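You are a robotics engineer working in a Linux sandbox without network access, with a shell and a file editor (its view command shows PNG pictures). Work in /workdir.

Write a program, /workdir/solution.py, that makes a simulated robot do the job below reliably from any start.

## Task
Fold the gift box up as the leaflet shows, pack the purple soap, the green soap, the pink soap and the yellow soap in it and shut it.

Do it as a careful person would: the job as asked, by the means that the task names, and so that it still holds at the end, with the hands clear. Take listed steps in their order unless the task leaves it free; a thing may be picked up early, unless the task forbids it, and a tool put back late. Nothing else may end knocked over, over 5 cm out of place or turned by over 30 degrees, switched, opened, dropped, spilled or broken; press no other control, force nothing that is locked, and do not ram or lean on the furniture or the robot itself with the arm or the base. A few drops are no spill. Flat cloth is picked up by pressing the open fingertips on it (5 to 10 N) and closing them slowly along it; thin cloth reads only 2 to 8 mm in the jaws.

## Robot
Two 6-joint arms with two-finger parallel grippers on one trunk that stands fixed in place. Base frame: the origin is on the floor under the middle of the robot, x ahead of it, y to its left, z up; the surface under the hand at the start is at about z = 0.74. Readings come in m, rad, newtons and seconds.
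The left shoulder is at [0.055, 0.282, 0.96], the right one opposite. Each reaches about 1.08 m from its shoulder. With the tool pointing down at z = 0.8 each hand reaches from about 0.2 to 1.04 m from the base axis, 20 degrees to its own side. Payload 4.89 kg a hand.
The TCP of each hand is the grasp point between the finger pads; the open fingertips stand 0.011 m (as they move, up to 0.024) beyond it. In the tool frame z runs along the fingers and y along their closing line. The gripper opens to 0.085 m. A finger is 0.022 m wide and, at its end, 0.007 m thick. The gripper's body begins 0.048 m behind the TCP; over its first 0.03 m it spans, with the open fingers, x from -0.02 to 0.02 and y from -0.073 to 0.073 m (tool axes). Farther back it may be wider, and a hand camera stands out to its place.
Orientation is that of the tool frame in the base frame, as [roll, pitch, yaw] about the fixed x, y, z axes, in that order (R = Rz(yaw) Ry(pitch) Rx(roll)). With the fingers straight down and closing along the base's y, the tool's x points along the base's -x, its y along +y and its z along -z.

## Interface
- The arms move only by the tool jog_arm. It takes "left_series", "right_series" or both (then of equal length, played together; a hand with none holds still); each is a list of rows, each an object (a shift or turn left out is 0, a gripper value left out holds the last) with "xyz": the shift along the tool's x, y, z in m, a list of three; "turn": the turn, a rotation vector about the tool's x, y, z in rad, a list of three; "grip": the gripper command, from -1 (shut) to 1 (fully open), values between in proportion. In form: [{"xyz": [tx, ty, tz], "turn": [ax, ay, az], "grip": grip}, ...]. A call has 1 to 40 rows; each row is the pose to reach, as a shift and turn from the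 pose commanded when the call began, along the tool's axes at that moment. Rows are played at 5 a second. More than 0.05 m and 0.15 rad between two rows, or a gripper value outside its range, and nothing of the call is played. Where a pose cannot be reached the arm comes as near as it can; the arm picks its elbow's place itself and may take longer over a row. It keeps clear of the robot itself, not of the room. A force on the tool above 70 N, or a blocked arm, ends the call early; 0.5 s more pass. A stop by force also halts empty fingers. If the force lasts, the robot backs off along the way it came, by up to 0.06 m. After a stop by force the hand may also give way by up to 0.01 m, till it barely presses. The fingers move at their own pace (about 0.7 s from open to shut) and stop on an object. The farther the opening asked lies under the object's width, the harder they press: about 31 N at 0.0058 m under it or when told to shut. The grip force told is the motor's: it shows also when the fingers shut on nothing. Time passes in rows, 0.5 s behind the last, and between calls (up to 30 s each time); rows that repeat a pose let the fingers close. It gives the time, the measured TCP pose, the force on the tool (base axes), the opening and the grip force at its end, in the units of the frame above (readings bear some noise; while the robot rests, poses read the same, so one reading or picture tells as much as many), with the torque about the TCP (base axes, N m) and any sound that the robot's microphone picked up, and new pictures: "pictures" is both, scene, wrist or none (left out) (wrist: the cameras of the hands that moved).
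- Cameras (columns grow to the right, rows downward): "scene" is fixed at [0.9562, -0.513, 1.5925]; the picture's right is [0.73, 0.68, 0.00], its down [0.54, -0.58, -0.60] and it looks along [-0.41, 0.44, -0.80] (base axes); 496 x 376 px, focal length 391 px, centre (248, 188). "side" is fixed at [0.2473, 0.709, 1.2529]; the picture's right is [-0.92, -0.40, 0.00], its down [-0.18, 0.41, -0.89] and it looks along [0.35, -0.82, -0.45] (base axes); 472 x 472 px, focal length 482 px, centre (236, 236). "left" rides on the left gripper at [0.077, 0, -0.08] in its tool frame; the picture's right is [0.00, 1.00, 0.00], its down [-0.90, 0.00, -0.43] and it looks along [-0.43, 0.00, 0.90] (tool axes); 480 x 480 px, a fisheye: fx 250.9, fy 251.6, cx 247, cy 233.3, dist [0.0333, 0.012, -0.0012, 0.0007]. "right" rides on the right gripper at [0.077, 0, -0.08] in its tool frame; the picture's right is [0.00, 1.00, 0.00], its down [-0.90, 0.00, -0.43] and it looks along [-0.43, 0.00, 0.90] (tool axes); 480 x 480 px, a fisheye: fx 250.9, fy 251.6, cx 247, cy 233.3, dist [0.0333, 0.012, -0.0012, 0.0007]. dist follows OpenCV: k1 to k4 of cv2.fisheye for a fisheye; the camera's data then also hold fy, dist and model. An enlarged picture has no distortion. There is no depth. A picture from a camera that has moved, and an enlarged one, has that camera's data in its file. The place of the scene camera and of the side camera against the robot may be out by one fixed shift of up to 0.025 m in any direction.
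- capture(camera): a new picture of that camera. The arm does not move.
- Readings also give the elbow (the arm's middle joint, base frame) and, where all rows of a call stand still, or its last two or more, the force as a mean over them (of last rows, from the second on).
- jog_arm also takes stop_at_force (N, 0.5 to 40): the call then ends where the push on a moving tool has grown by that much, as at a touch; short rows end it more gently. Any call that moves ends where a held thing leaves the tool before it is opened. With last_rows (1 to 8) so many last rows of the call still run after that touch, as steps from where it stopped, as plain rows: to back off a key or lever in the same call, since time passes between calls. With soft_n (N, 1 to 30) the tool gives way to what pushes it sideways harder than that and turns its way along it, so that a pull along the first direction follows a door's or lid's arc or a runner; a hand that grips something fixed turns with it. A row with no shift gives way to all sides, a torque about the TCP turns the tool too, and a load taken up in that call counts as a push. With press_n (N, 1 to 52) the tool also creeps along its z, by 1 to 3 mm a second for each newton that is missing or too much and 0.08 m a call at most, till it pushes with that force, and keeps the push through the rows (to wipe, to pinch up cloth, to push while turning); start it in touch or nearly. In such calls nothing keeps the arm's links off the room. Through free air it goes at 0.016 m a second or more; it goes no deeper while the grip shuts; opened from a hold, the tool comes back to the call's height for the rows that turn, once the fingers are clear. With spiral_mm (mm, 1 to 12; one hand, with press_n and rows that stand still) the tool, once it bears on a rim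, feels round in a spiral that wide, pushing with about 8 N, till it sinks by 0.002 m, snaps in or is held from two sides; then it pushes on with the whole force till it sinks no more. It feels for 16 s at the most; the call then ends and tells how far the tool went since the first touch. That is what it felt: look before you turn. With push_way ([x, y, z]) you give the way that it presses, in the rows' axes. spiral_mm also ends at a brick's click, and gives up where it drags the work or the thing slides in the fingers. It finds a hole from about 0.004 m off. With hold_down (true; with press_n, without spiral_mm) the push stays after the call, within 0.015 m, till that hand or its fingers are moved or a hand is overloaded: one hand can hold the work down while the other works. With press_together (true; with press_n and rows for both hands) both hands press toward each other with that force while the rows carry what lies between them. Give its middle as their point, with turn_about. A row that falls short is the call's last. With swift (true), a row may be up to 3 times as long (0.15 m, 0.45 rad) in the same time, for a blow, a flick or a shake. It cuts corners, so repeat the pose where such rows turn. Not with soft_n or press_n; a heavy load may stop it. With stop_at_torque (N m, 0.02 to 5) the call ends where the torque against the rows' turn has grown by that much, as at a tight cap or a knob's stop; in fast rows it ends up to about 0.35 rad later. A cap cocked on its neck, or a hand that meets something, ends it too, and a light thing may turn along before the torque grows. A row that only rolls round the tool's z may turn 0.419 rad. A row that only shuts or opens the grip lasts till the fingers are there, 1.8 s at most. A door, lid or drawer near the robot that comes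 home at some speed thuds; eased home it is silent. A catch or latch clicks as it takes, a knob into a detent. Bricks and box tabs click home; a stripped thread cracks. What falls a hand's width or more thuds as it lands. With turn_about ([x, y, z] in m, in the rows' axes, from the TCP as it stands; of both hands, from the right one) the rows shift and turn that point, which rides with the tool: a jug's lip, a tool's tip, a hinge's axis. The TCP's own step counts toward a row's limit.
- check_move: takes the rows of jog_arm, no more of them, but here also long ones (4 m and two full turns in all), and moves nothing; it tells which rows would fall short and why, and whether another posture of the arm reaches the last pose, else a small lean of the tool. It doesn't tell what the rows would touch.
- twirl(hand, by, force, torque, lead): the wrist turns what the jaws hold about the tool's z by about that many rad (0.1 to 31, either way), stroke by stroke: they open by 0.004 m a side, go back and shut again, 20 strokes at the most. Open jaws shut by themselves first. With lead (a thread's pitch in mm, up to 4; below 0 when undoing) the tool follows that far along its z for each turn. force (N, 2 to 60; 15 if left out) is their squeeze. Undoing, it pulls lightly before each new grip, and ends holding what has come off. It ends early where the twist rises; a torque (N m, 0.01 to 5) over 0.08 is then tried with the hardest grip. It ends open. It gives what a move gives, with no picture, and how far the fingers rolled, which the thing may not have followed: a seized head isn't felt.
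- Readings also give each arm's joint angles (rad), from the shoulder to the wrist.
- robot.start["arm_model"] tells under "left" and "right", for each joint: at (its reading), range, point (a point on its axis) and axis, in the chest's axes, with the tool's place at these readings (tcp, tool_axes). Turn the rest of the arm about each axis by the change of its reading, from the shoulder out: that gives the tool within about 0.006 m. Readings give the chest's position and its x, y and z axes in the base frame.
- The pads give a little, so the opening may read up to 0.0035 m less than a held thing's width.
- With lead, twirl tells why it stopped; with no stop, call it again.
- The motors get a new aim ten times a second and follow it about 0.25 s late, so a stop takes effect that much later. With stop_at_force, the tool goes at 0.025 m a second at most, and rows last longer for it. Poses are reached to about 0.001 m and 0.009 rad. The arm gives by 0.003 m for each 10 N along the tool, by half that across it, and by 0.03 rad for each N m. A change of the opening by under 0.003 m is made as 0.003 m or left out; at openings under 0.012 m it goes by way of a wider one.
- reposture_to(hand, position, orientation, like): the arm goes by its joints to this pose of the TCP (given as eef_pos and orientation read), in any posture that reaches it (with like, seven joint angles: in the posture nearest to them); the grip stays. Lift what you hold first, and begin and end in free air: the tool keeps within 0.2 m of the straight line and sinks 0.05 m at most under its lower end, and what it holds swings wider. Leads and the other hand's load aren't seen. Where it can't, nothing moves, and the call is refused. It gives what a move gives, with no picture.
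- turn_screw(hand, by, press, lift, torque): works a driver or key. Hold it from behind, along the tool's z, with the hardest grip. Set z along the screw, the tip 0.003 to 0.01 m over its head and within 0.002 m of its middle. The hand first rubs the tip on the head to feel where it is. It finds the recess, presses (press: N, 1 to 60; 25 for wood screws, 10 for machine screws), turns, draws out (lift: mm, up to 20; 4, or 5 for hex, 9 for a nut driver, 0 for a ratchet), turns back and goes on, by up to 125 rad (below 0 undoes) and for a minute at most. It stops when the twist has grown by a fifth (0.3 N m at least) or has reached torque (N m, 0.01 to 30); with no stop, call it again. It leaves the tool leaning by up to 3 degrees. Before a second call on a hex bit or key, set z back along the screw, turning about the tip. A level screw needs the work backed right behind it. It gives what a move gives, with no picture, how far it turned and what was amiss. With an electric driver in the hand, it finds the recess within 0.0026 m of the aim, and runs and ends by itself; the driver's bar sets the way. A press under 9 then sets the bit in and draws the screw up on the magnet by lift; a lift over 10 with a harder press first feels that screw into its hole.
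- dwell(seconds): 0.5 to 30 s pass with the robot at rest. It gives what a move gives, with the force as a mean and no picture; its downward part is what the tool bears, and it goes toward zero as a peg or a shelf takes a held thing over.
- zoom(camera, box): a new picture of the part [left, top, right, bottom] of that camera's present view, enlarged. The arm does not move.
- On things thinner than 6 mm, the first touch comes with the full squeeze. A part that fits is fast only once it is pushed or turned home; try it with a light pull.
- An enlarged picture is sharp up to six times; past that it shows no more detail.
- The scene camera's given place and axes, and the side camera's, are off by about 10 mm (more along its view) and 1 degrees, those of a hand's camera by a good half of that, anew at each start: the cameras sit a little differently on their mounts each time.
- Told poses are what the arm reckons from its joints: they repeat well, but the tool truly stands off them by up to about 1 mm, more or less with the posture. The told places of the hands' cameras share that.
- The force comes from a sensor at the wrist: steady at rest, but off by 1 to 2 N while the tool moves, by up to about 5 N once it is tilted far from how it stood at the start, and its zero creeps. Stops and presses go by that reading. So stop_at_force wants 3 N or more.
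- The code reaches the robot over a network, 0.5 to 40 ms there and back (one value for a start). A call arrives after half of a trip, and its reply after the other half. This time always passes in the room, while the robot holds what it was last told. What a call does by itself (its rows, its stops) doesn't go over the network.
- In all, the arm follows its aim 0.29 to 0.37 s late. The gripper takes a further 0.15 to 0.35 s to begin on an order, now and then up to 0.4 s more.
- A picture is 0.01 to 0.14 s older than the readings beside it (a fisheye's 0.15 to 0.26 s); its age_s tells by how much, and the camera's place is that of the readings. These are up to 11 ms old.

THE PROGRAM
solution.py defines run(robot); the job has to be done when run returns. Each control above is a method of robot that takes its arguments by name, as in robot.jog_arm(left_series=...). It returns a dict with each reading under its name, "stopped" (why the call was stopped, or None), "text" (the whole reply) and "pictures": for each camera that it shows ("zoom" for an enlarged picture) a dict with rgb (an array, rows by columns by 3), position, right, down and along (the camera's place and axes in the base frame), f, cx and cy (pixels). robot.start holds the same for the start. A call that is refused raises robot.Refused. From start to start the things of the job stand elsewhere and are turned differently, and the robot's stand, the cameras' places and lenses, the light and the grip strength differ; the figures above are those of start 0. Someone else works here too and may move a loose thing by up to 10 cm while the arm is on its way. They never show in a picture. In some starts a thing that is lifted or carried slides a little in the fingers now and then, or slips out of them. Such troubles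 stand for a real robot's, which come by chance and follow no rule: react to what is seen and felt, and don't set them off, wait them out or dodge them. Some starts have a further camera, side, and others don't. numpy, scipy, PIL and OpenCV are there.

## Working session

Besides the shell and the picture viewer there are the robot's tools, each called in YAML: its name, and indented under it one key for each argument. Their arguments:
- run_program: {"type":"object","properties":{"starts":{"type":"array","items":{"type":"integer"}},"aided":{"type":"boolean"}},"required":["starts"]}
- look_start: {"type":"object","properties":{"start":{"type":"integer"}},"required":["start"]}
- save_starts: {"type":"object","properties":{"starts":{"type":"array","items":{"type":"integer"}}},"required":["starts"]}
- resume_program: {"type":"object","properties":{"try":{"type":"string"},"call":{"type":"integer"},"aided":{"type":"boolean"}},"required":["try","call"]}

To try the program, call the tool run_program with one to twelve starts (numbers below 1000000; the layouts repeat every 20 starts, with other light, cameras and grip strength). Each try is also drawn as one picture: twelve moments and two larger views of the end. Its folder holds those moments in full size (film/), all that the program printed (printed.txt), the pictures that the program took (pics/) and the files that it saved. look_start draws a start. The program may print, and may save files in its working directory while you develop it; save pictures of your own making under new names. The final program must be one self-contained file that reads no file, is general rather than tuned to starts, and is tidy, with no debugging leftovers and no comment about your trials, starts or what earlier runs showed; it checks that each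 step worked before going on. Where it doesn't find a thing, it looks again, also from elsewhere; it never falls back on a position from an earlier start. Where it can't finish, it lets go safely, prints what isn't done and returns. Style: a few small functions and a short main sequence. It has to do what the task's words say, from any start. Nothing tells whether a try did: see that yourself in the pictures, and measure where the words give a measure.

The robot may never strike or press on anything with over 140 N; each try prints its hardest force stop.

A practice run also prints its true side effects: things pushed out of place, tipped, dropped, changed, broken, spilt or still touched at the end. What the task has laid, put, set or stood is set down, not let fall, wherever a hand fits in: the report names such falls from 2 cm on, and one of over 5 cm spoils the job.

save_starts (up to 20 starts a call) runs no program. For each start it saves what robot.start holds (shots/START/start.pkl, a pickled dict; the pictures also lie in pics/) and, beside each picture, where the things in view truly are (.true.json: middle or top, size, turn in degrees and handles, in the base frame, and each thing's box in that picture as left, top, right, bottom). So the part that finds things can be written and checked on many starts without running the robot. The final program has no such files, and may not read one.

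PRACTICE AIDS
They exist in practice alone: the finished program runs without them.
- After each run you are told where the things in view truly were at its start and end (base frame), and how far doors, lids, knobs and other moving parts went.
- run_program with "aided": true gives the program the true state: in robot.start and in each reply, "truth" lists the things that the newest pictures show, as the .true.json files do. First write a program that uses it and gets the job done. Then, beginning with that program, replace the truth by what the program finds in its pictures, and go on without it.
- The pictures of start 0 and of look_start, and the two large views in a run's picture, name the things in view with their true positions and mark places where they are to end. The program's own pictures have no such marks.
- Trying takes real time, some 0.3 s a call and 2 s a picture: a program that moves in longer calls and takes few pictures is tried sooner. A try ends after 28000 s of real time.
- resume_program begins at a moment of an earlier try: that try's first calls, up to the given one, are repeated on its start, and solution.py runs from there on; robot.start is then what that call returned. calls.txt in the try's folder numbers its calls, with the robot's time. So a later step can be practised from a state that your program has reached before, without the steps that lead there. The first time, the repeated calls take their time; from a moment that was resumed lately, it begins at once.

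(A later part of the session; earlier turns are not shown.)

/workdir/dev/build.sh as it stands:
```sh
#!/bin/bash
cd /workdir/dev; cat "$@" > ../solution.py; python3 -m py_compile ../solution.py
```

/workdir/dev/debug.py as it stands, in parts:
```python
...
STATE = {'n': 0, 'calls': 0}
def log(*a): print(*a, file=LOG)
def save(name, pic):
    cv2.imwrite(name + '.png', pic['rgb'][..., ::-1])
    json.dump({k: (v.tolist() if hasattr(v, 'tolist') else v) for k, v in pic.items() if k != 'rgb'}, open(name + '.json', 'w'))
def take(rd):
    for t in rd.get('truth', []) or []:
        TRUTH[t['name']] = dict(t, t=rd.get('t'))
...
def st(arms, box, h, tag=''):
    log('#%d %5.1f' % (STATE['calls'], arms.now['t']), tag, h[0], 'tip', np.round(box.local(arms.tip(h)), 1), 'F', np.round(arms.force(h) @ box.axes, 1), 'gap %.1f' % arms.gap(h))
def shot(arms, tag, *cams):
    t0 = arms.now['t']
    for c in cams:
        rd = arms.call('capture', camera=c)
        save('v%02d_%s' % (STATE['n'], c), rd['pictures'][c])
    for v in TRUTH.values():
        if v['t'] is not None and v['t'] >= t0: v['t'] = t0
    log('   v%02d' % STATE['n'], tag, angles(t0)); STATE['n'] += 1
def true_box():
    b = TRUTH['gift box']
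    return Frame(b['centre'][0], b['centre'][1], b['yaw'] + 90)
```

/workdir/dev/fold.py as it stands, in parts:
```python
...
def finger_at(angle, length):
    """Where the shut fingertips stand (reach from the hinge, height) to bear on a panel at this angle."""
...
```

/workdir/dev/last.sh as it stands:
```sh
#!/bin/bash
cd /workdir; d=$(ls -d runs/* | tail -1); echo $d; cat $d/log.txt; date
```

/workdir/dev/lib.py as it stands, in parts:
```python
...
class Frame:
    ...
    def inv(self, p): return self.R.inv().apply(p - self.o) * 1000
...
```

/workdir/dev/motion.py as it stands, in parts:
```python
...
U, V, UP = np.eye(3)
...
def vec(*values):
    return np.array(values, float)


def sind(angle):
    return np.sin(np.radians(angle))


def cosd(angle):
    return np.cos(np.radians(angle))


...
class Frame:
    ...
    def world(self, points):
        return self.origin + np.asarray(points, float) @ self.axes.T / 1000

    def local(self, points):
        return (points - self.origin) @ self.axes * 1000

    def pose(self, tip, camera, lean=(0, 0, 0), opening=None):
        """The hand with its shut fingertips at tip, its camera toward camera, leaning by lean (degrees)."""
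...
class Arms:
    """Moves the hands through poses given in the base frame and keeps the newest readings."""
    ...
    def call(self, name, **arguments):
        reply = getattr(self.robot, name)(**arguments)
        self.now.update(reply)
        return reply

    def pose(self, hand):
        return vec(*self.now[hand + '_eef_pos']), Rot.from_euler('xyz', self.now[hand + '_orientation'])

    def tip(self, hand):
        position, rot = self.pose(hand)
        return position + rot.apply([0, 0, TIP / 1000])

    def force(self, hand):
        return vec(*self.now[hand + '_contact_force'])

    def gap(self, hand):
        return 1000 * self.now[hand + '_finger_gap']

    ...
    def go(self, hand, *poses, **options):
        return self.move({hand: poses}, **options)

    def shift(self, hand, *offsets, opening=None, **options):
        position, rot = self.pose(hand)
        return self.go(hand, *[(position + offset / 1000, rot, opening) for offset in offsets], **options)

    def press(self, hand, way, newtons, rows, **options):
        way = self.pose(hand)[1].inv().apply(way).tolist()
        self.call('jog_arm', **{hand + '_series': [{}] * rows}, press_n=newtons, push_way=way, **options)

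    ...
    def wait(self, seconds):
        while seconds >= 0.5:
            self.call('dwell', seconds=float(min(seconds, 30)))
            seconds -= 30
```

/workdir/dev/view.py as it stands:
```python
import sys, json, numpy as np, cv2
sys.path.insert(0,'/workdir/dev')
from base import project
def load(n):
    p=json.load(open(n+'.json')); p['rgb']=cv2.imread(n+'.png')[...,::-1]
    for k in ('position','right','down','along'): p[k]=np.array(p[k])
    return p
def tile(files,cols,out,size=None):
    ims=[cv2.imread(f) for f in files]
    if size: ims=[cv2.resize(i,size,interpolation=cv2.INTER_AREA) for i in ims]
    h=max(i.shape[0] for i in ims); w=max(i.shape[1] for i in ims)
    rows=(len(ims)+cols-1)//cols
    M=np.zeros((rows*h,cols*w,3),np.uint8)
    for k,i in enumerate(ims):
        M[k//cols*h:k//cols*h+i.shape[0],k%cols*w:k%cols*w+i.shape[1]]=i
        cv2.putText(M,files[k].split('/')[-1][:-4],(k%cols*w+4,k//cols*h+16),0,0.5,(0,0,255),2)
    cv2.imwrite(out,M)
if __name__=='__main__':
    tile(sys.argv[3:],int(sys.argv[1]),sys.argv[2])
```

```bash
cd /workdir; cat > dev/e4.py <<'EOF'

def run(robot):
    arms = Arms(robot); take(robot.start)
    front, back = 'left', 'right'
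    shot(arms, 'begin', back); box = true_box()
    su = -1; hinge = vec(86 * su, 15, 0); out = U * su; length = 52; hand = back
    def at(reach, z):
        return box.pose(hinge + out * reach + UP * z, V, opening=0)
    arms.go(hand, at(length + 11, 90), at(length + 11, 6)); st(arms, box, hand, 'above')
    arms.go(hand, at(length + 11, -5), step=2, stop_at_force=3); st(arms, box, hand, 'touch')
    arms.press(hand, -UP, 4, 4); st(arms, box, hand, 'press')
    for k in range(10):
        rot = arms.pose(hand)[1]
        d = rot.inv().apply(-box.axes @ out * 0.001).tolist()
        arms.call('jog_arm', **{hand + '_series': [{'xyz': d}] * 3}, press_n=4)
        st(arms, box, hand, 'in %d' % k)
        if arms.force(hand) @ box.axes @ out > 8: break
    def arc(angle):
        radius = length - 1 * min(1, angle / 15)
        return box.axes @ (out * (radius * cosd(angle) - length) + UP * radius * sind(angle))
    last = 0
    for a in (1, 2, 3, 4, 6, 9, 12, 18, 25, 35, 45, 55):
        arms.shift(hand, arc(a) - arc(last), step=3); last = a
        st(arms, box, hand, 'arc %d' % a)
    shot(arms, 'arc', hand)
    arms.go(hand, at(length + 20, length * sind(55)))
    sweep = [at(*finger_at(a, length)) for a in np.linspace(20, 140, 16)]
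    arms.go(hand, at(length + 20, finger_at(20, length)[1]), *sweep, step=12)
    st(arms, box, hand, 'over'); shot(arms, 'over', hand)
    for hold in (1, 10, 20, 30, 60):
        arms.wait(hold); st(arms, box, hand, 'held %d' % hold)
        arms.go(hand, *[at(*finger_at(a, length)) for a in np.linspace(140, 68, 7)], step=15)
        shot(arms, 'rest', hand)
        if hold < 60: arms.go(hand, *[at(*finger_at(a, length)) for a in np.linspace(68, 140, 7)], step=15)
EOF
dev/build.sh motion.py debug.py fold.py e4.py
```

```text
(no output)
```

resume_program:
  try: "013_start14"
  call: 16
  aided: true

```text
start 14: the program ran to its end; ended at 235 s after 50 calls; force stops 0; side effects: gift box is still touched; picture: runs/014_start14/film.png
truly, at the start (base frame, m): gift box middle [0.63, -0.003, 0.741], turned -175.0 degrees; soap middle [0.632, 0.318, 0.75], turned -167.0 degrees; gift box inside top [0.63, -0.004, 0.742], turned -175.0 degrees; soap middle [0.743, 0.394, 0.75], turned -17.0 degrees; soap middle [0.758, -0.332, 0.75], turned 34.0 degrees; soap middle [0.61, -0.435, 0.75], turned -143.0 degrees; gift box inner wall middle [0.616, 0.158, 0.741], turned to -0.0 degrees (shut 90.0, open 0.0); gift box lid flap middle [0.656, -0.308, 0.741], turned to 0.0 degrees (shut 90.0, open 0.0); gift box wall top middle [0.618, 0.131, 0.741], turned to -0.0 degrees (shut 90.0, open 0.0); gift box front wall middle [0.621, 0.102, 0.741], turned to -0.0 degrees (shut 90.0, open 0.0); gift box right front ear middle [0.509, 0.094, 0.741], turned to -0.0 degrees (shut 90.0, open 0.0); gift box lid middle [0.648, -0.21, 0.741], turned to 0.0 degrees (shut 90.0, open 0.0); gift box right lid wing middle [0.545, -0.222, 0.741], turned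 to 0.0 degrees (shut 90.0, open 0.0); gift box left front ear middle [0.732, 0.113, 0.741], turned to -0.0 degrees (shut 90.0, open 0.0); gift box left lid wing middle [0.75, -0.205, 0.741], turned to 0.0 degrees (shut 90.0, open 0.0); gift box back wall middle [0.639, -0.108, 0.741], turned to -0.0 degrees (shut 90.0, open 0.0)
truly, at the end (base frame, m): gift box middle [0.633, -0.003, 0.741], turned -175.0 degrees; soap middle [0.632, 0.318, 0.75], turned -167.0 degrees; gift box inside top [0.633, -0.004, 0.742], turned -175.0 degrees; soap middle [0.743, 0.394, 0.75], turned -17.0 degrees; soap middle [0.758, -0.332, 0.75], turned 34.0 degrees; soap middle [0.61, -0.435, 0.75], turned -143.0 degrees; gift box left side middle [0.744, 0.007, 0.741], turned to 0.0 degrees (shut 90.0, open 0.0); gift box front wall middle [0.623, 0.102, 0.741], turned to 0.0 degrees (shut 90.0, open 0.0); gift box right side middle [0.543, -0.012, 0.767], turned to 80.9 degrees (shut 90.0, open 0.0); gift box left back ear middle [0.754, -0.097, 0.741], turned to 0.0 degrees (shut 90.0, open 0.0); gift box wall top middle [0.62, 0.13, 0.741], turned to -0.0 degrees (shut 90.0, open 0.0); gift box right front ear middle [0.533, 0.094, 0.766], turned to 0.0 degrees (shut 90.0, open 0.0); gift box left front ear middle [0.734, 0.113, 0.741], turned to 0.0 degrees (shut 90.0, open 0.0); gift box back wall middle [0.643, -0.108, 0.741], turned to 0.0 degrees (shut 90.0, open 0.0); gift box inner wall middle [0.618, 0.158, 0.741], turned to -0.0 degrees (shut 90.0, open 0.0); gift box right back ear middle [0.553, -0.116, 0.766], turned to 0.0 degrees (shut 90.0, open 0.0)
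truly, parts that move: gift box inner wall turns from 90 (shut) to 0 (open) degrees: -0 at the start, -0 to -0 on the way, -0 at the end; gift box lid flap turns from 90 (shut) to 0 (open) degrees: 0 at the start, 0 to 0 on the way, 0 at the end; gift box wall top turns from 90 (shut) to 0 (open) degrees: -0 at the start, -0 to -0 on the way, -0 at the end; gift box front wall turns from 90 (shut) to 0 (open) degrees: -0 at the start, -0 to -0 on the way, 0 at the end; gift box right front ear turns from 90 (shut) to 0 (open) degrees: -0 at the start, -0 to -0 on the way, 0 at the end; gift box lid turns from 90 (shut) to 0 (open) degrees: 0 at the start, 0 to 0 on the way, 0 at the end; gift box right lid wing turns from 90 (shut) to 0 (open) degrees: 0 at the start, 0 to 0 on the way, 0 at the end; gift box left front ear turns from 90 (shut) to 0 (open) degrees: -0 at the start, -0 to -0 on the way, 0 at the end
```

```bash
/workdir/dev/last.sh
```

```text
runs/014_start14
   v00 begin RS=81 | [0.633, -0.003, 0.741] -175.0 t0
#2  57.6 above r tip [-149.1   15.3    4.8] F [-0.1 -0.3  0.6] gap 0.0
#3  59.1 touch r tip [-149.    15.     0.8] F [-0.2  0.2  0. ] gap 0.0
#4  60.6 press r tip [-149.4   15.3    0.5] F [-0.3 -0.1  3.6] gap 0.0
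#5  61.9 in 0 r tip [-149.3   15.3    0.5] F [-1.6  0.8  2.9] gap 0.0
#6  63.2 in 1 r tip [-148.6   15.4    0.5] F [-1.7 -0.4  2.9] gap 0.0
#7  64.5 in 2 r tip [-147.1   15.6    0.5] F [-2.  -0.   2.9] gap 0.0
#8  65.7 in 3 r tip [-147.2   15.5    0.5] F [-2.8 -1.2  4.7] gap 0.0
#9  67.0 in 4 r tip [-145.3   15.7    0.5] F [-1.5  0.4  4.1] gap 0.0
#10  68.3 in 5 r tip [-143.8   15.8    0.5] F [-2.5 -0.2  3.4] gap 0.0
#11  69.6 in 6 r tip [-143.7   15.8    0.5] F [-2.6  0.6  3.4] gap 0.0
#12  70.9 in 7 r tip [-143.    15.8    1.3] F [-2.9 -0.2  4.1] gap 0.0
#13  72.2 in 8 r tip [-141.9   15.7    1.8] F [-3.4 -0.2  5.3] gap 0.0
#14  73.5 in 9 r tip [-140.5   15.6    2.1] F [-2.9  0.1  3.9] gap 0.0
#15  74.4 arc 1 r tip [-140.3   15.5    2.2] F [-2.   0.8  2.6] gap 0.0
#16  75.2 arc 2 r tip [-139.3   15.2    2.6] F [-1.7  0.1  2.3] gap 0.0
#17  76.1 arc 3 r tip [-138.9   15.     2.4] F [-0.5 -0.1  0. ] gap 0.0
#18  77.0 arc 4 r tip [-138.7   14.8    3.1] F [-0.4 -0.3 -0.1] gap 0.0
#19  77.9 arc 6 r tip [-138.7   15.1    5.4] F [-0.6  0.1 -0.5] gap 0.0
#20  78.8 arc 9 r tip [-138.3   15.3    7.8] F [-0.7 -0.5 -0.4] gap 0.0
#21  79.7 arc 12 r tip [-137.3   15.2   10.3] F [-0.8 -0.2 -0.2] gap 0.0
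#22  80.8 arc 18 r tip [-135.6   15.5   15.5] F [-1.  -0.  -0.1] gap 0.0
#23  82.1 arc 25 r tip [-133.6   14.9   21.3] F [-0.5  0.1 -0.6] gap 0.0
#24  83.4 arc 35 r tip [-129.4   15.    28.9] F [-0.7  0.2 -0.4] gap 0.0
#25  84.7 arc 45 r tip [-123.1   15.    35.3] F [-0.7 -0.  -0.3] gap 0.0
#26  85.9 arc 55 r tip [-116.6   15.2   41.4] F [-0.7 -0.   0. ] gap 0.0
   v01 arc RS=81 | [0.633, -0.003, 0.741] -175.0 t0
#29  91.8 over r tip [-63.8  15.1  25.9] F [-0.8 -0.2  0. ] gap 0.0
   v02 over RS=81 | [0.633, -0.003, 0.741] -175.0 t0
#31  93.3 held 1 r tip [-63.9  14.9  25.9] F [-0.7 -0.3  0.1] gap 0.0
   v03 rest RS=81 | [0.633, -0.003, 0.741] -175.0 t0
#35 108.1 held 10 r tip [-64.4  15.3  25.8] F [-0.7 -0.1 -0.2] gap 0.0
   v04 rest RS=81 | [0.633, -0.003, 0.741] -175.0 t0
#39 132.9 held 20 r tip [-63.9  15.   26.1] F [-0.5  0.  -0.6] gap 0.0
   v05 rest RS=81 | [0.633, -0.003, 0.741] -175.0 t0
#43 167.6 held 30 r tip [-64.2  15.6  26.5] F [-1.3 -0.1 -0.1] gap 0.0
   v06 rest RS=81 | [0.633, -0.003, 0.741] -175.0 t0
#48 232.9 held 60 r tip [-63.9  15.4  25.5] F [-0.6 -0.2 -0.2] gap 0.0
   v07 rest RS=81 | [0.633, -0.003, 0.741] -175.0 t0
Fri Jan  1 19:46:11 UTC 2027
```

```bash
cd /workdir; cat > dev/e5.py <<'EOF'

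def run(robot):
    arms = Arms(robot); take(robot.start)
    front, back = 'left', 'right'
    shot(arms, 'begin', back); box = true_box()
    su = -1; out = U * su; length = 52; hand = back
    def reach(g): return 24 - (54.8 - np.sqrt(55**2 - (g / 2 - 5)**2)) * 13 / 14.6
    for name, g, off, lean in [('pad85', 85, 42.5, 2), ('pad30', 30, 15, 5), ('back-in8', 0, -6.3, -8), ('back30-in5', 30, -15 - 6.3, -5), ('pad10out12', 10, 5, 12)]:
        hinge = vec(86 * su, 25, 0)
        def at(r, z):
            p, rot, _ = box.pose(hinge + out * r + UP * z, V, out * lean)
            side = rot.apply([0, 1, 0]); side *= np.sign(side @ box.axes @ out)
            return p + rot.apply([0, 0, (24 - reach(g)) / 1000]) - side * off / 1000, rot, g
        def say(tag):
            p, rot = arms.pose(hand)
            side = rot.apply([0, 1, 0]); side *= np.sign(side @ box.axes @ out)
            c = box.local(p + rot.apply([0, 0, reach(g) / 1000]) + side * off / 1000)
            F = arms.force(hand) @ box.axes
            log(name, tag, 'corner r %.1f z %.1f' % (c @ out - 138, c[2]), 'Fout %.1f Fz %.1f gap %.1f' % (F @ out, F[2], arms.gap(hand)))
            return F @ out
        arms.go(hand, at(length + 4, 80), at(length + 4, 8)); arms.wait(0.5)
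        arms.go(hand, at(length + 4, -5), step=2, stop_at_force=3); say('touch')
        arms.press(hand, -UP, 3, 4); say('press')
        for k in range(12):
            rot = arms.pose(hand)[1]
            d = rot.inv().apply(-box.axes @ out * 0.001).tolist()
            arms.call('jog_arm', **{hand + '_series': [{'xyz': d}] * 3}, press_n=3, push_way=rot.inv().apply(-UP).tolist())
            if say('in %d' % k) > 7: break
        arms.shift(hand, box.axes @ out * 8 + UP * 3, box.axes @ out * 8 + UP * 70)
    shot(arms, 'end', hand)
EOF
dev/build.sh motion.py debug.py fold.py e5.py
```

```text
(no output)
```

resume_program:
  try: "013_start14"
  call: 16
  aided: true

```text
start 14: the program ran to its end; ended at 169 s after 87 calls; force stops 0; side effects: gift box is still touched; picture: runs/015_start14/film.png
truly, at the start (base frame, m): gift box middle [0.63, -0.003, 0.741], turned -175.0 degrees; soap middle [0.632, 0.318, 0.75], turned -167.0 degrees; gift box inside top [0.63, -0.004, 0.742], turned -175.0 degrees; soap middle [0.743, 0.394, 0.75], turned -17.0 degrees; soap middle [0.758, -0.332, 0.75], turned 34.0 degrees; soap middle [0.61, -0.435, 0.75], turned -143.0 degrees; gift box inner wall middle [0.616, 0.158, 0.741], turned to -0.0 degrees (shut 90.0, open 0.0); gift box lid flap middle [0.656, -0.308, 0.741], turned to 0.0 degrees (shut 90.0, open 0.0); gift box wall top middle [0.618, 0.131, 0.741], turned to -0.0 degrees (shut 90.0, open 0.0); gift box front wall middle [0.621, 0.102, 0.741], turned to -0.0 degrees (shut 90.0, open 0.0); gift box right front ear middle [0.509, 0.094, 0.741], turned to -0.0 degrees (shut 90.0, open 0.0); gift box lid middle [0.648, -0.21, 0.741], turned to 0.0 degrees (shut 90.0,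 open 0.0); gift box right lid wing middle [0.545, -0.222, 0.741], turned to 0.0 degrees (shut 90.0, open 0.0); gift box left front ear middle [0.732, 0.113, 0.741], turned to -0.0 degrees (shut 90.0, open 0.0); gift box left lid wing middle [0.75, -0.205, 0.741], turned to 0.0 degrees (shut 90.0, open 0.0); gift box back wall middle [0.639, -0.108, 0.741], turned to -0.0 degrees (shut 90.0, open 0.0)
truly, at the end (base frame, m): gift box middle [0.633, -0.003, 0.741], turned -175.0 degrees; soap middle [0.632, 0.318, 0.75], turned -167.0 degrees; gift box inside top [0.633, -0.004, 0.742], turned -175.0 degrees; soap middle [0.743, 0.394, 0.75], turned -17.0 degrees; soap middle [0.61, -0.435, 0.75], turned -143.0 degrees; gift box front wall middle [0.623, 0.102, 0.741], turned to 0.0 degrees (shut 90.0, open 0.0); gift box right side middle [0.543, -0.012, 0.767], turned to 80.9 degrees (shut 90.0, open 0.0); gift box left side middle [0.744, 0.007, 0.741], turned to 0.0 degrees (shut 90.0, open 0.0); gift box wall top middle [0.62, 0.13, 0.741], turned to -0.0 degrees (shut 90.0, open 0.0); gift box right front ear middle [0.533, 0.094, 0.766], turned to 0.0 degrees (shut 90.0, open 0.0); gift box left back ear middle [0.754, -0.097, 0.741], turned to 0.0 degrees (shut 90.0, open 0.0); gift box back wall middle [0.643, -0.108, 0.741], turned to 0.0 degrees (shut 90.0, open 0.0); gift box inner wall middle [0.618, 0.158, 0.741], turned to -0.0 degrees (shut 90.0, open 0.0); gift box left front ear middle [0.734, 0.113, 0.741], turned to 0.0 degrees (shut 90.0, open 0.0); gift box right back ear middle [0.553, -0.116, 0.766], turned to 0.0 degrees (shut 90.0, open 0.0); gift box left lid wing middle [0.755, -0.204, 0.741], turned to 0.0 degrees (shut 90.0, open 0.0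)
truly, parts that move: gift box inner wall turns from 90 (shut) to 0 (open) degrees: -0 at the start, -0 to -0 on the way, -0 at the end; gift box lid flap turns from 90 (shut) to 0 (open) degrees: 0 at the start, 0 to 0 on the way, 0 at the end; gift box wall top turns from 90 (shut) to 0 (open) degrees: -0 at the start, -0 to -0 on the way, -0 at the end; gift box front wall turns from 90 (shut) to 0 (open) degrees: -0 at the start, -0 to -0 on the way, 0 at the end; gift box right front ear turns from 90 (shut) to 0 (open) degrees: -0 at the start, -0 to -0 on the way, 0 at the end; gift box lid turns from 90 (shut) to 0 (open) degrees: 0 at the start, 0 to 0 on the way, 0 at the end; gift box right lid wing turns from 90 (shut) to 0 (open) degrees: 0 at the start, 0 to 0 on the way, 0 at the end; gift box left front ear turns from 90 (shut) to 0 (open) degrees: -0 at the start, -0 to -0 on the way, 0 at the end
```

```bash
/workdir/dev/last.sh
```

```text
runs/015_start14
   v00 begin RS=81 | [0.633, -0.003, 0.741] -175.0 t0
pad85 touch corner r 4.4 z 0.6 Fout 0.2 Fz 0.4 gap 85.1
pad85 press corner r 4.3 z 0.5 Fout -0.1 Fz 2.8 gap 85.1
pad85 in 0 corner r 4.3 z 0.5 Fout -0.1 Fz 3.6 gap 85.1
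pad85 in 1 corner r 3.1 z 0.6 Fout 1.2 Fz 2.1 gap 85.1
pad85 in 2 corner r 1.5 z 0.6 Fout 1.5 Fz 2.2 gap 85.1
pad85 in 3 corner r 0.5 z 0.5 Fout 0.7 Fz 4.0 gap 85.1
pad85 in 4 corner r -0.1 z 0.5 Fout 0.5 Fz 3.9 gap 85.1
pad85 in 5 corner r -0.7 z 0.8 Fout 0.9 Fz 3.9 gap 85.7
pad85 in 6 corner r -1.7 z 2.0 Fout 2.5 Fz 3.5 gap 85.1
pad85 in 7 corner r -2.6 z 2.1 Fout 2.7 Fz 3.7 gap 85.1
pad85 in 8 corner r -4.0 z 2.0 Fout 2.3 Fz 3.6 gap 85.1
pad85 in 9 corner r -5.0 z 2.2 Fout 1.8 Fz 3.8 gap 85.1
pad85 in 10 corner r -6.3 z 2.4 Fout 1.9 Fz 2.4 gap 85.1
pad85 in 11 corner r -7.3 z 2.1 Fout 1.9 Fz 2.2 gap 85.1
pad30 touch corner r 4.4 z 1.5 Fout -0.1 Fz 0.3 gap 30.4
pad30 press corner r 4.4 z 1.2 Fout -0.5 Fz 3.6 gap 30.4
pad30 in 0 corner r 4.4 z 1.2 Fout -0.2 Fz 3.6 gap 30.4
pad30 in 1 corner r 3.0 z 1.2 Fout 0.1 Fz 4.1 gap 30.4
pad30 in 2 corner r 2.0 z 1.1 Fout 0.3 Fz 4.1 gap 30.4
pad30 in 3 corner r 1.0 z 1.1 Fout 1.2 Fz 3.7 gap 30.4
pad30 in 4 corner r -0.2 z 1.2 Fout 0.1 Fz 4.0 gap 30.4
pad30 in 5 corner r -0.5 z 1.3 Fout 2.5 Fz 3.5 gap 30.8
pad30 in 6 corner r -1.6 z 2.1 Fout 1.0 Fz 4.4 gap 30.4
pad30 in 7 corner r -2.8 z 2.7 Fout 2.5 Fz 3.1 gap 30.8
pad30 in 8 corner r -4.3 z 2.7 Fout 1.9 Fz 2.6 gap 30.8
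pad30 in 9 corner r -5.1 z 2.9 Fout 2.1 Fz 2.7 gap 30.8
pad30 in 10 corner r -6.4 z 2.8 Fout 0.9 Fz 4.0 gap 30.4
pad30 in 11 corner r -7.4 z 2.9 Fout 2.2 Fz 2.6 gap 30.8
back-in8 touch corner r 4.3 z 0.2 Fout 0.4 Fz 0.5 gap 0.0
back-in8 press corner r 4.2 z 0.2 Fout 0.3 Fz 3.1 gap 0.0
back-in8 in 0 corner r 4.2 z 0.2 Fout 0.4 Fz 3.0 gap 0.0
back-in8 in 1 corner r 3.9 z 0.2 Fout 1.6 Fz 3.3 gap 0.0
back-in8 in 2 corner r 2.1 z 0.1 Fout 1.5 Fz 2.9 gap 0.0
back-in8 in 3 corner r 1.7 z 0.1 Fout 2.0 Fz 3.0 gap 0.0
back-in8 in 4 corner r 0.4 z 0.3 Fout 2.1 Fz 2.9 gap 0.0
back-in8 in 5 corner r -0.5 z 0.5 Fout 1.9 Fz 2.9 gap 0.0
back-in8 in 6 corner r -1.2 z 1.1 Fout 1.6 Fz 3.9 gap 0.0
back-in8 in 7 corner r -2.7 z 1.9 Fout 2.7 Fz 3.5 gap 0.0
back-in8 in 8 corner r -2.7 z 1.9 Fout 2.9 Fz 3.3 gap 0.0
back-in8 in 9 corner r -4.4 z 1.7 Fout 2.5 Fz 3.5 gap 0.0
back-in8 in 10 corner r -5.7 z 1.8 Fout 1.2 Fz 3.2 gap 0.0
back-in8 in 11 corner r -6.8 z 1.9 Fout 2.2 Fz 2.3 gap 0.0
back30-in5 touch corner r 4.0 z 0.5 Fout 0.6 Fz 0.7 gap 30.0
back30-in5 press corner r 4.4 z 0.4 Fout 0.8 Fz 3.9 gap 30.0
back30-in5 in 0 corner r 3.6 z 0.4 Fout 1.3 Fz 3.7 gap 30.0
back30-in5 in 1 corner r 2.6 z 0.7 Fout 1.5 Fz 3.4 gap 30.0
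back30-in5 in 2 corner r 1.2 z 0.6 Fout 0.9 Fz 3.8 gap 30.0
back30-in5 in 3 corner r 1.0 z 0.6 Fout 1.9 Fz 2.1 gap 30.0
back30-in5 in 4 corner r -0.7 z 0.5 Fout 1.9 Fz 2.6 gap 30.0
back30-in5 in 5 corner r -1.7 z 0.1 Fout 1.5 Fz 3.7 gap 30.0
back30-in5 in 6 corner r -3.2 z 0.5 Fout 1.3 Fz 4.4 gap 30.0
back30-in5 in 7 corner r -3.5 z 0.7 Fout 1.4 Fz 3.3 gap 30.0
back30-in5 in 8 corner r -4.9 z 0.4 Fout 1.7 Fz 2.7 gap 30.4
back30-in5 in 9 corner r -5.9 z 0.2 Fout 1.5 Fz 2.6 gap 30.4
back30-in5 in 10 corner r -6.6 z 0.1 Fout 1.6 Fz 2.5 gap 30.4
back30-in5 in 11 corner r -8.1 z 0.0 Fout 2.1 Fz 1.9 gap 30.4
pad10out12 touch corner r 4.0 z 2.0 Fout 0.0 Fz 0.1 gap 10.1
pad10out12 press corner r 4.4 z 1.7 Fout -0.4 Fz 3.5 gap 9.7
pad10out12 in 0 corner r 3.3 z 1.6 Fout 1.0 Fz 3.6 gap 10.1
pad10out12 in 1 corner r 2.3 z 1.7 Fout -0.1 Fz 4.2 gap 10.1
pad10out12 in 2 corner r 1.4 z 1.7 Fout 1.5 Fz 2.3 gap 10.1
pad10out12 in 3 corner r -0.1 z 1.8 Fout 1.3 Fz 1.7 gap 10.1
pad10out12 in 4 corner r -0.8 z 1.7 Fout 1.4 Fz 2.1 gap 10.1
pad10out12 in 5 corner r -1.1 z 2.0 Fout 1.4 Fz 2.4 gap 10.1
pad10out12 in 6 corner r -2.4 z 3.0 Fout 1.2 Fz 3.6 gap 10.1
pad10out12 in 7 corner r -3.9 z 3.1 Fout 1.0 Fz 3.2 gap 10.1
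pad10out12 in 8 corner r -4.4 z 3.3 Fout 1.7 Fz 1.9 gap 10.1
pad10out12 in 9 corner r -5.5 z 3.6 Fout 1.4 Fz 1.5 gap 10.1
pad10out12 in 10 corner r -6.8 z 3.4 Fout 1.3 Fz 3.1 gap 10.1
pad10out12 in 11 corner r -7.1 z 3.4 Fout 2.5 Fz 3.6 gap 10.1
   v01 end RS=81 | [0.633, -0.003, 0.741] -175.0 t0
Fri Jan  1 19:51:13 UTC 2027
```

```bash
cd /workdir; cat >> dev/debug.py <<'EOF'
def dproject(pic, P):
    P = np.atleast_2d(P) - np.array(pic['position'])
    x, y, z = P @ np.array(pic['right']), P @ np.array(pic['down']), P @ np.array(pic['along'])
    if pic.get('model') == 'fisheye':
        r = np.hypot(x, y) + 1e-12
        th = np.arctan2(r, z); k = pic['dist']
        td = th * (1 + k[0] * th**2 + k[1] * th**4 + k[2] * th**6 + k[3] * th**8)
        return np.stack([pic['cx'] + pic['f'] * td * x / r, pic['cy'] + pic['fy'] * td * y / r], -1)
    return np.stack([pic['cx'] + pic['f'] * x / z, pic['cy'] + pic['f'] * y / z], -1)
def zshot(arms, cam, point, half, tag='', pic=None):
    pic = pic or arms.call('capture', camera=cam)['pictures'][cam]
    h, w = pic['rgb'].shape[:2]
    c = np.clip(dproject(pic, point)[0], half, [w - half, h - half])
    rd = arms.call('zoom', camera=cam, box=[int(c[0] - half), int(c[1] - half), int(c[0] + half), int(c[1] + half)])
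    save('v%02d_z%s' % (STATE['n'], cam), rd['pictures']['zoom'])
    log('   v%02d zoom' % STATE['n'], tag); STATE['n'] += 1
    return pic
EOF
cat > dev/e6.py <<'EOF'

def run(robot):
    arms = Arms(robot); take(robot.start)
    front, back = 'left', 'right'
    shot(arms, 'begin', back); box = true_box()
    length = 52; hand = back; pic = None
    for name, su, down in [('far', -1, 0.3), ('near', 1, 0.3), ('far deep', -1, 2.0), ('near high', 1, -0.3)]:
        hinge = vec(86 * su, 25, 0); out = U * su
        def at(r, z):
            return box.pose(hinge + out * r + UP * z, V, opening=0)
        def say(tag):
            c = box.local(arms.tip(hand)); F = arms.force(hand) @ box.axes
            log(name, tag, 'face r %.1f z %.1f' % (c @ out - 138 - 6.3, c[2]), 'Fout %.1f Fz %.1f gap %.1f' % (F @ out, F[2], arms.gap(hand)), 'hold', np.round(box.local(arms.tip(front)), 1), np.round(arms.force(front) @ box.axes, 1))
            return F @ out
        arms.go(hand, at(length + 9, 80), at(length + 9, 8)); arms.wait(0.5)
        arms.go(hand, at(length + 9, -5), step=2, stop_at_force=3); say('touch')
        arms.shift(hand, -UP * down); arms.wait(0.5); say('down')
        for k in range(12):
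            d = arms.pose(hand)[1].inv().apply(-box.axes @ out * 0.001).tolist()
            arms.call('jog_arm', **{hand + '_series': [{'xyz': d}] * 3})
            f = say('in %d' % k)
            if name in ('far', 'near') and k in (2, 6): pic = zshot(arms, front, box.world(hinge + out * 52 + UP * 4), 22, name, pic)
            if f > 7: break
        arms.shift(hand, box.axes @ out * 10 + UP * 1, box.axes @ out * 10 + UP * 70)
        shot(arms, 'end', hand); box = true_box()
EOF
dev/build.sh motion.py debug.py fold.py e6.py
```

```text
(no output)
```

resume_program:
  try: "013_start14"
  call: 4
  aided: true

```text
start 14: the program ran to its end; ended at 96 s after 74 calls; force stops 0; side effects: gift box is still touched; picture: runs/016_start14/film.png
truly, at the start (base frame, m): gift box middle [0.63, -0.003, 0.741], turned -175.0 degrees; soap middle [0.632, 0.318, 0.75], turned -167.0 degrees; gift box inside top [0.63, -0.004, 0.742], turned -175.0 degrees; soap middle [0.743, 0.394, 0.75], turned -17.0 degrees; soap middle [0.758, -0.332, 0.75], turned 34.0 degrees; soap middle [0.61, -0.435, 0.75], turned -143.0 degrees; gift box inner wall middle [0.616, 0.158, 0.741], turned to -0.0 degrees (shut 90.0, open 0.0); gift box lid flap middle [0.656, -0.308, 0.741], turned to 0.0 degrees (shut 90.0, open 0.0); gift box wall top middle [0.618, 0.131, 0.741], turned to -0.0 degrees (shut 90.0, open 0.0); gift box front wall middle [0.621, 0.102, 0.741], turned to -0.0 degrees (shut 90.0, open 0.0); gift box right front ear middle [0.509, 0.094, 0.741], turned to -0.0 degrees (shut 90.0, open 0.0); gift box lid middle [0.648, -0.21, 0.741], turned to 0.0 degrees (shut 90.0, open 0.0); gift box right lid wing middle [0.545, -0.222,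 0.741], turned to 0.0 degrees (shut 90.0, open 0.0); gift box left front ear middle [0.732, 0.113, 0.741], turned to -0.0 degrees (shut 90.0, open 0.0); gift box left lid wing middle [0.75, -0.205, 0.741], turned to 0.0 degrees (shut 90.0, open 0.0); gift box back wall middle [0.639, -0.108, 0.741], turned to -0.0 degrees (shut 90.0, open 0.0)
truly, at the end (base frame, m): gift box middle [0.632, -0.003, 0.741], turned -175.0 degrees; soap middle [0.632, 0.318, 0.75], turned -167.0 degrees; gift box inside top [0.632, -0.004, 0.742], turned -175.0 degrees; soap middle [0.743, 0.394, 0.75], turned -17.0 degrees; soap middle [0.758, -0.332, 0.75], turned 34.0 degrees; soap middle [0.61, -0.435, 0.75], turned -143.0 degrees; gift box front wall middle [0.622, 0.102, 0.741], turned to 0.0 degrees (shut 90.0, open 0.0); gift box right side middle [0.52, -0.013, 0.741], turned to 0.2 degrees (shut 90.0, open 0.0); gift box wall top middle [0.62, 0.13, 0.741], turned to -0.0 degrees (shut 90.0, open 0.0); gift box left side middle [0.743, 0.007, 0.741], turned to 0.0 degrees (shut 90.0, open 0.0); gift box right back ear middle [0.53, -0.118, 0.741], turned to 0.0 degrees (shut 90.0, open 0.0); gift box back wall middle [0.641, -0.109, 0.741], turned to 0.0 degrees (shut 90.0, open 0.0); gift box inner wall middle [0.617, 0.158, 0.741], turned to -0.0 degrees (shut 90.0, open 0.0); gift box left front ear middle [0.734, 0.113, 0.741], turned to 0.0 degrees (shut 90.0, open 0.0); gift box right front ear middle [0.511, 0.093, 0.741], turned to 0.0 degrees (shut 90.0, open 0.0); gift box left back ear middle [0.752, -0.098, 0.741], turned to 0.0 degrees (shut 90.0, open 0.0)
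truly, parts that move: gift box inner wall turns from 90 (shut) to 0 (open) degrees: -0 at the start, -0 to -0 on the way, -0 at the end; gift box lid flap turns from 90 (shut) to 0 (open) degrees: 0 at the start, 0 to 0 on the way, 0 at the end; gift box wall top turns from 90 (shut) to 0 (open) degrees: -0 at the start, -0 to -0 on the way, -0 at the end; gift box front wall turns from 90 (shut) to 0 (open) degrees: -0 at the start, -0 to -0 on the way, 0 at the end; gift box right front ear turns from 90 (shut) to 0 (open) degrees: -0 at the start, -0 to -0 on the way, 0 at the end; gift box lid turns from 90 (shut) to 0 (open) degrees: 0 at the start, 0 to 0 on the way, 0 at the end; gift box right lid wing turns from 90 (shut) to 0 (open) degrees: 0 at the start, 0 to 0 on the way, 0 at the end; gift box left front ear turns from 90 (shut) to 0 (open) degrees: -0 at the start, -0 to -0 on the way, 0 at the end
```

```bash
/workdir/dev/last.sh
```

```text
runs/016_start14
   v00 begin  | [0.63, -0.003, 0.741] -175.0 t0
far touch face r 2.5 z 0.3 Fout 1.2 Fz 2.2 gap 0.0 hold [ -0.1 -15.9   6.3] [ 5.3 -0.3 24.6]
far down face r 2.3 z 0.3 Fout 1.3 Fz 2.3 gap 0.0 hold [ -0.1 -15.9   6.3] [ 5.5 -0.1 24.7]
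far in 0 face r 2.1 z 0.3 Fout 1.4 Fz 2.2 gap 0.0 hold [ -0.2 -15.9   6.3] [ 5.2 -0.3 24.5]
far in 1 face r 0.5 z 0.6 Fout 1.3 Fz 2.0 gap 0.0 hold [ -0.2 -15.9   6.3] [ 5.  -0.  24.6]
far in 2 face r 0.2 z 0.6 Fout 1.5 Fz 2.0 gap 0.0 hold [ -0.2 -15.9   6.3] [ 5.1 -0.  24.5]
   v01 zoom far
far in 3 face r -0.8 z 1.0 Fout 1.9 Fz 2.9 gap 0.0 hold [ -0.2 -15.9   6.3] [ 5.2 -0.2 24.4]
far in 4 face r -1.7 z 1.8 Fout 2.5 Fz 3.6 gap 0.0 hold [ -0.2 -15.9   6.3] [ 5.1 -0.1 24.4]
far in 5 face r -2.6 z 2.0 Fout 2.4 Fz 3.5 gap 0.0 hold [ -0.2 -15.9   6.3] [ 4.9 -0.2 24.5]
far in 6 face r -3.5 z 2.1 Fout 2.3 Fz 3.4 gap 0.0 hold [ -0.2 -15.9   6.3] [ 4.9 -0.1 24.4]
   v02 zoom far
far in 7 face r -4.2 z 2.2 Fout 2.4 Fz 3.6 gap 0.0 hold [ -0.2 -15.9   6.3] [ 4.9 -0.  24.5]
far in 8 face r -4.7 z 2.1 Fout 3.0 Fz 4.8 gap 0.0 hold [ -0.3 -15.8   6.3] [ 4.8 -0.  24.5]
far in 9 face r -6.1 z 2.4 Fout 3.1 Fz 4.9 gap 0.0 hold [ -0.3 -15.8   6.3] [ 4.8  0.2 24.4]
far in 10 face r -7.6 z 2.3 Fout 3.5 Fz 5.3 gap 0.0 hold [ -0.3 -15.8   6.3] [ 4.9 -0.  24.3]
far in 11 face r -8.2 z 2.2 Fout 3.1 Fz 4.7 gap 0.0 hold [ -0.3 -15.8   6.3] [ 4.7 -0.1 24.3]
   v03 end  | [0.63, -0.003, 0.741] -175.0 t0
near touch face r 3.5 z 0.4 Fout -0.5 Fz 0.2 gap 0.0 hold [ -0.4 -15.7   6.3] [ 5.5 -0.1 24.8]
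near down face r 2.3 z 0.1 Fout 0.3 Fz 2.0 gap 0.0 hold [ -0.5 -15.7   6.3] [ 5.1 -0.2 24.6]
near in 0 face r 1.9 z 0.1 Fout 0.9 Fz 2.6 gap 0.0 hold [ -0.5 -15.7   6.3] [ 5.  -0.1 24.6]
near in 1 face r 0.6 z 0.3 Fout -1.2 Fz 2.3 gap 0.0 hold [ -0.5 -15.7   6.3] [ 4.9 -0.1 24.5]
near in 2 face r 0.3 z 0.3 Fout 1.1 Fz 3.4 gap 0.0 hold [ -0.8 -15.7   6.2] [ 5.1 -0.  24.3]
   v04 zoom near
near in 3 face r -1.1 z 0.3 Fout 1.4 Fz 3.2 gap 0.0 hold [ -0.8 -15.7   6.2] [ 5.  -0.2 24.3]
near in 4 face r -1.5 z 0.3 Fout 3.2 Fz 3.9 gap 0.0 hold [ -0.8 -15.7   6.2] [ 4.6 -0.1 24.2]
near in 5 face r -1.7 z 0.4 Fout 4.2 Fz 4.4 gap 0.0 hold [ -0.8 -15.7   6.2] [ 4.5 -0.1 24.1]
near in 6 face r -2.2 z 0.4 Fout 6.7 Fz 5.2 gap 0.0 hold [ -1.1 -15.7   6.2] [ 3.9  0.2 24.2]
   v05 zoom near
near in 7 face r -2.1 z 0.1 Fout 7.3 Fz 5.7 gap 0.0 hold [ -1.2 -15.8   6.2] [ 3.7 -0.2 23.9]
   v06 end  | [0.631, -0.003, 0.741] -175.0 t0
far deep touch face r 1.9 z 0.5 Fout 0.6 Fz 0.1 gap 0.0 hold [ -0.4 -15.8   6.2] [ 3.8  0.1 24.8]
far deep down face r 2.1 z 0.4 Fout -0.9 Fz 3.1 gap 0.0 hold [ -0.4 -15.7   6.2] [ 3.3  0.2 23.9]
far deep in 0 face r 2.1 z 0.4 Fout 0.3 Fz 3.1 gap 0.0 hold [ -0.4 -15.7   6.2] [ 3.4  0.2 24. ]
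far deep in 1 face r 1.3 z 0.5 Fout 2.2 Fz 2.6 gap 0.0 hold [ -0.4 -15.7   6.2] [ 3.5  0.4 24.2]
far deep in 2 face r 0.2 z 0.4 Fout 2.4 Fz 2.7 gap 0.0 hold [ -0.4 -15.7   6.2] [ 3.3  0.3 24. ]
far deep in 3 face r -0.2 z 0.4 Fout 2.6 Fz 2.8 gap 0.0 hold [ -0.4 -15.7   6.2] [ 3.5  0.2 23.9]
far deep in 4 face r -1.2 z 1.0 Fout 3.0 Fz 4.3 gap 0.0 hold [ -0.4 -15.7   6.2] [ 3.3  0.1 24. ]
far deep in 5 face r -2.2 z 1.6 Fout 3.2 Fz 6.4 gap 0.0 hold [ -0.4 -15.7   6.2] [ 3.1  0.2 24.2]
far deep in 6 face r -3.1 z 1.9 Fout 3.0 Fz 6.5 gap 0.0 hold [ -0.4 -15.7   6.2] [ 3.1  0.3 23.8]
far deep in 7 face r -4.0 z 2.0 Fout 4.3 Fz 7.0 gap 0.0 hold [ -0.4 -15.7   6.2] [ 3.   0.2 23.8]
far deep in 8 face r -4.8 z 2.1 Fout 4.2 Fz 7.0 gap 0.0 hold [ -0.4 -15.7   6.2] [ 3.3  0.1 23.9]
far deep in 9 face r -5.7 z 2.1 Fout 4.3 Fz 6.9 gap 0.0 hold [ -0.4 -15.7   6.2] [ 3.1  0.1 24. ]
far deep in 10 face r -6.5 z 2.1 Fout 4.3 Fz 6.9 gap 0.0 hold [ -0.4 -15.7   6.2] [ 3.3  0.2 23.7]
far deep in 11 face r -7.4 z 2.2 Fout 4.3 Fz 6.8 gap 0.0 hold [ -0.4 -15.7   6.2] [ 3.   0.2 23.9]
   v07 end  | [0.631, -0.003, 0.741] -175.0 t0
near high touch face r 3.3 z 0.6 Fout -0.6 Fz 0.6 gap 0.0 hold [ -0.4 -15.7   6.2] [ 2.4 -0.9 26. ]
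near high down face r 2.2 z 0.6 Fout 0.1 Fz 0.3 gap 0.0 hold [ -0.4 -15.7   6.2] [ 2.6 -0.8 25.8]
near high in 0 face r 1.3 z 0.9 Fout -0.3 Fz 0.3 gap 0.0 hold [ -0.4 -15.7   6.2] [ 2.4 -0.7 26.1]
near high in 1 face r 0.9 z 0.4 Fout -0.0 Fz 0.7 gap 0.0 hold [ -0.4 -15.7   6.2] [ 2.4 -0.7 26. ]
near high in 2 face r -0.1 z 0.7 Fout -0.2 Fz 0.2 gap 0.0 hold [ -0.5 -15.7   6.2] [ 2.6 -0.9 25.8]
near high in 3 face r -1.5 z 0.9 Fout 2.0 Fz 0.5 gap 0.0 hold [ -0.5 -15.7   6.2] [ 2.2 -0.8 25.8]
near high in 4 face r -1.6 z 0.8 Fout 3.8 Fz 2.3 gap 0.0 hold [ -0.5 -15.7   6.2] [ 2.  -0.7 25.7]
near high in 5 face r -1.8 z 0.8 Fout 4.8 Fz 0.2 gap 0.0 hold [ -0.5 -15.7   6.2] [ 2.  -0.4 25.5]
near high in 6 face r -2.4 z 0.9 Fout 6.2 Fz 1.1 gap 0.0 hold [ -0.7 -15.6   6.2] [ 1.5 -0.4 25.5]
near high in 7 face r -2.9 z 0.9 Fout 7.5 Fz 1.5 gap 0.0 hold [ -0.9 -15.6   6.2] [ 1.3 -0.5 25.2]
   v08 end  | [0.632, -0.003, 0.741] -175.0 t0
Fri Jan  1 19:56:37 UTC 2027
```

```bash
cd /workdir/runs/016_start14; python3 ../../dev/view.py 2 ../../dev/t.png v01_zleft.png v02_zleft.png v04_zleft.png v05_zleft.png
```

```text
(no output)
```

View /workdir/dev/t.png

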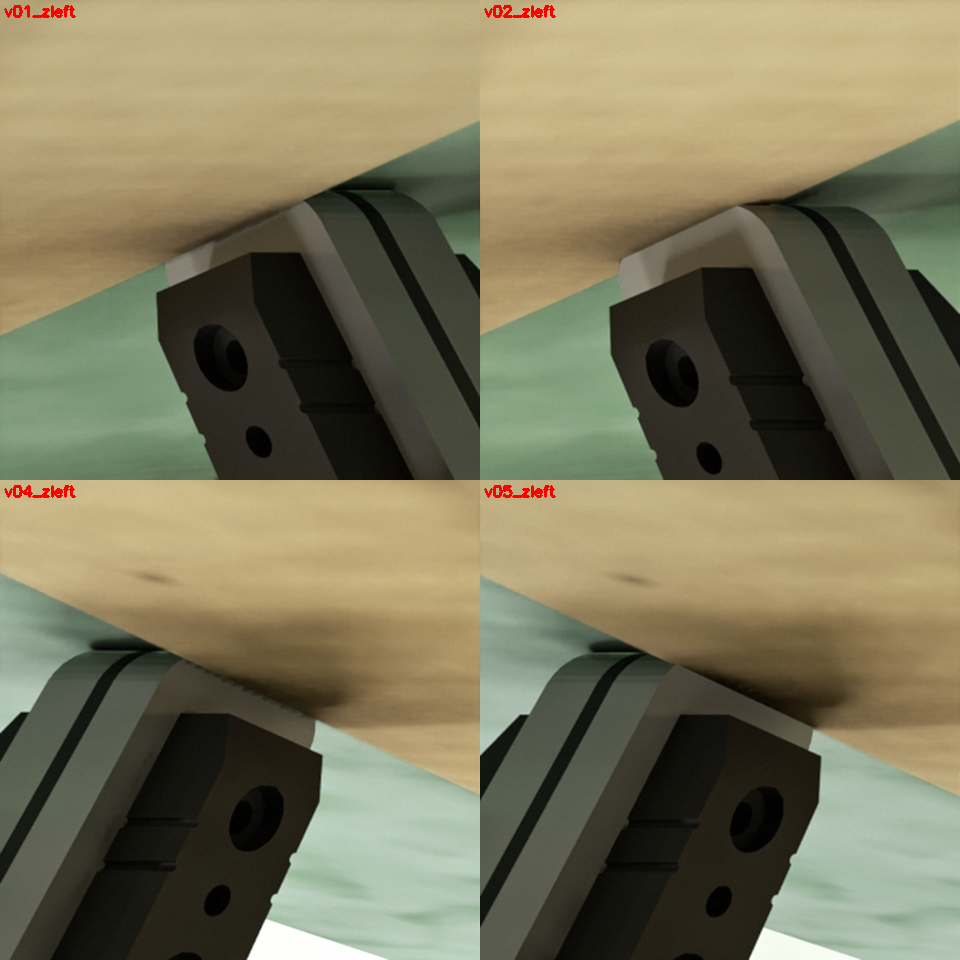

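```bash
cd /workdir; cat > dev/e7.py <<'EOF'

def probe(arms, box, hand, name, edge, out, camera, yaw=0, lean=(0, 0, 0), down=0.3):
    camera = Rot.from_rotvec(UP * np.radians(yaw)).apply(camera)
    rot = box.pose(edge, camera, lean)[1]
    corners = np.array([rot.apply([x, y, 0]) @ box.axes for x in (-11, 11) for y in (-6.3, 6.3)])
    low = corners[:, 2].min(); half = -(corners[corners[:, 2] < low + 1.5] @ out).min()
    def at(r, z): return box.pose(edge + out * (r + half) + UP * (z - low), camera, lean, 0)
    arms.go(hand, at(3, 60), at(3, 7))
    arms.go(hand, at(3, -5), step=2, stop_at_force=3)
    z0 = box.local(arms.tip(hand))[2]
    way = -box.axes @ out
    arms.shift(hand, -UP * down, way * 8.5 - UP * down, way * 8.5 - UP * down, way * 8.5 - UP * down, step=1.5)
    c = box.local(arms.tip(hand)); F = arms.force(hand) @ box.axes
    log('%-16s' % name, 'z0 %.1f r %.1f dz %.1f H %.1f W %.1f' % (z0 + low, (c - edge) @ out - half, c[2] - z0, F @ out, F[2]), 'WALL' if c[2] - z0 < 0.7 and F @ out > 3.5 else '')
    arms.shift(hand, -way * 9 + UP * 1, -way * 9 + UP * 60)

def run(robot):
    arms = Arms(robot); take(robot.start)
    front, back = 'left', 'right'
    shot(arms, 'begin', back); box = true_box()
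    far = vec(-138, 35, 0)
    for name, kw in [('yaw 10', dict(yaw=10)), ('yaw -10', dict(yaw=-10)), ('yaw 45', dict(yaw=45)), ('yaw -45', dict(yaw=-45)), ('yaw 90', dict(yaw=-90)),
                     ('roll +10', dict(lean=V * 10)), ('in 20', dict(lean=U * 20)), ('out 3', dict(lean=-U * 3)), ('high', dict(down=-0.5))]:
        probe(arms, box, back, 'far ' + name, far, -U, V, **kw)
    shot(arms, 'mid', back); box = true_box()
    probe(arms, box, back, 'far v=0', vec(-138, 0, 0), -U, V)
    probe(arms, box, back, 'far v=62', vec(-138, 62, 0), -U, V)
    probe(arms, box, back, 'far ear', vec(-136, 98, 0), -U, V)
    probe(arms, box, back, 'far wing', vec(-127, 223, 0), -U, V)
    probe(arms, box, back, 'flap', vec(0, 327.5, 0), V, U)
    shot(arms, 'mid', back); box = true_box()
    probe(arms, box, back, 'near wing', vec(127, 223, 0), U, V)
    probe(arms, box, back, 'near ear', vec(136, 98, 0), U, V)
    probe(arms, box, back, 'near ear tip', vec(108, 135.5, 0), V, U)
    shot(arms, 'mid', back); box = true_box()
    for name, kw in [('yaw 10', dict(yaw=10)), ('yaw 45', dict(yaw=45)), ('roll +10', dict(lean=V * 10))]:
        probe(arms, box, back, 'near ' + name, vec(138, 35, 0), U, V, **kw)
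    shot(arms, 'end', back)
EOF
dev/build.sh motion.py debug.py fold.py e7.py
```

```text
(no output)
```

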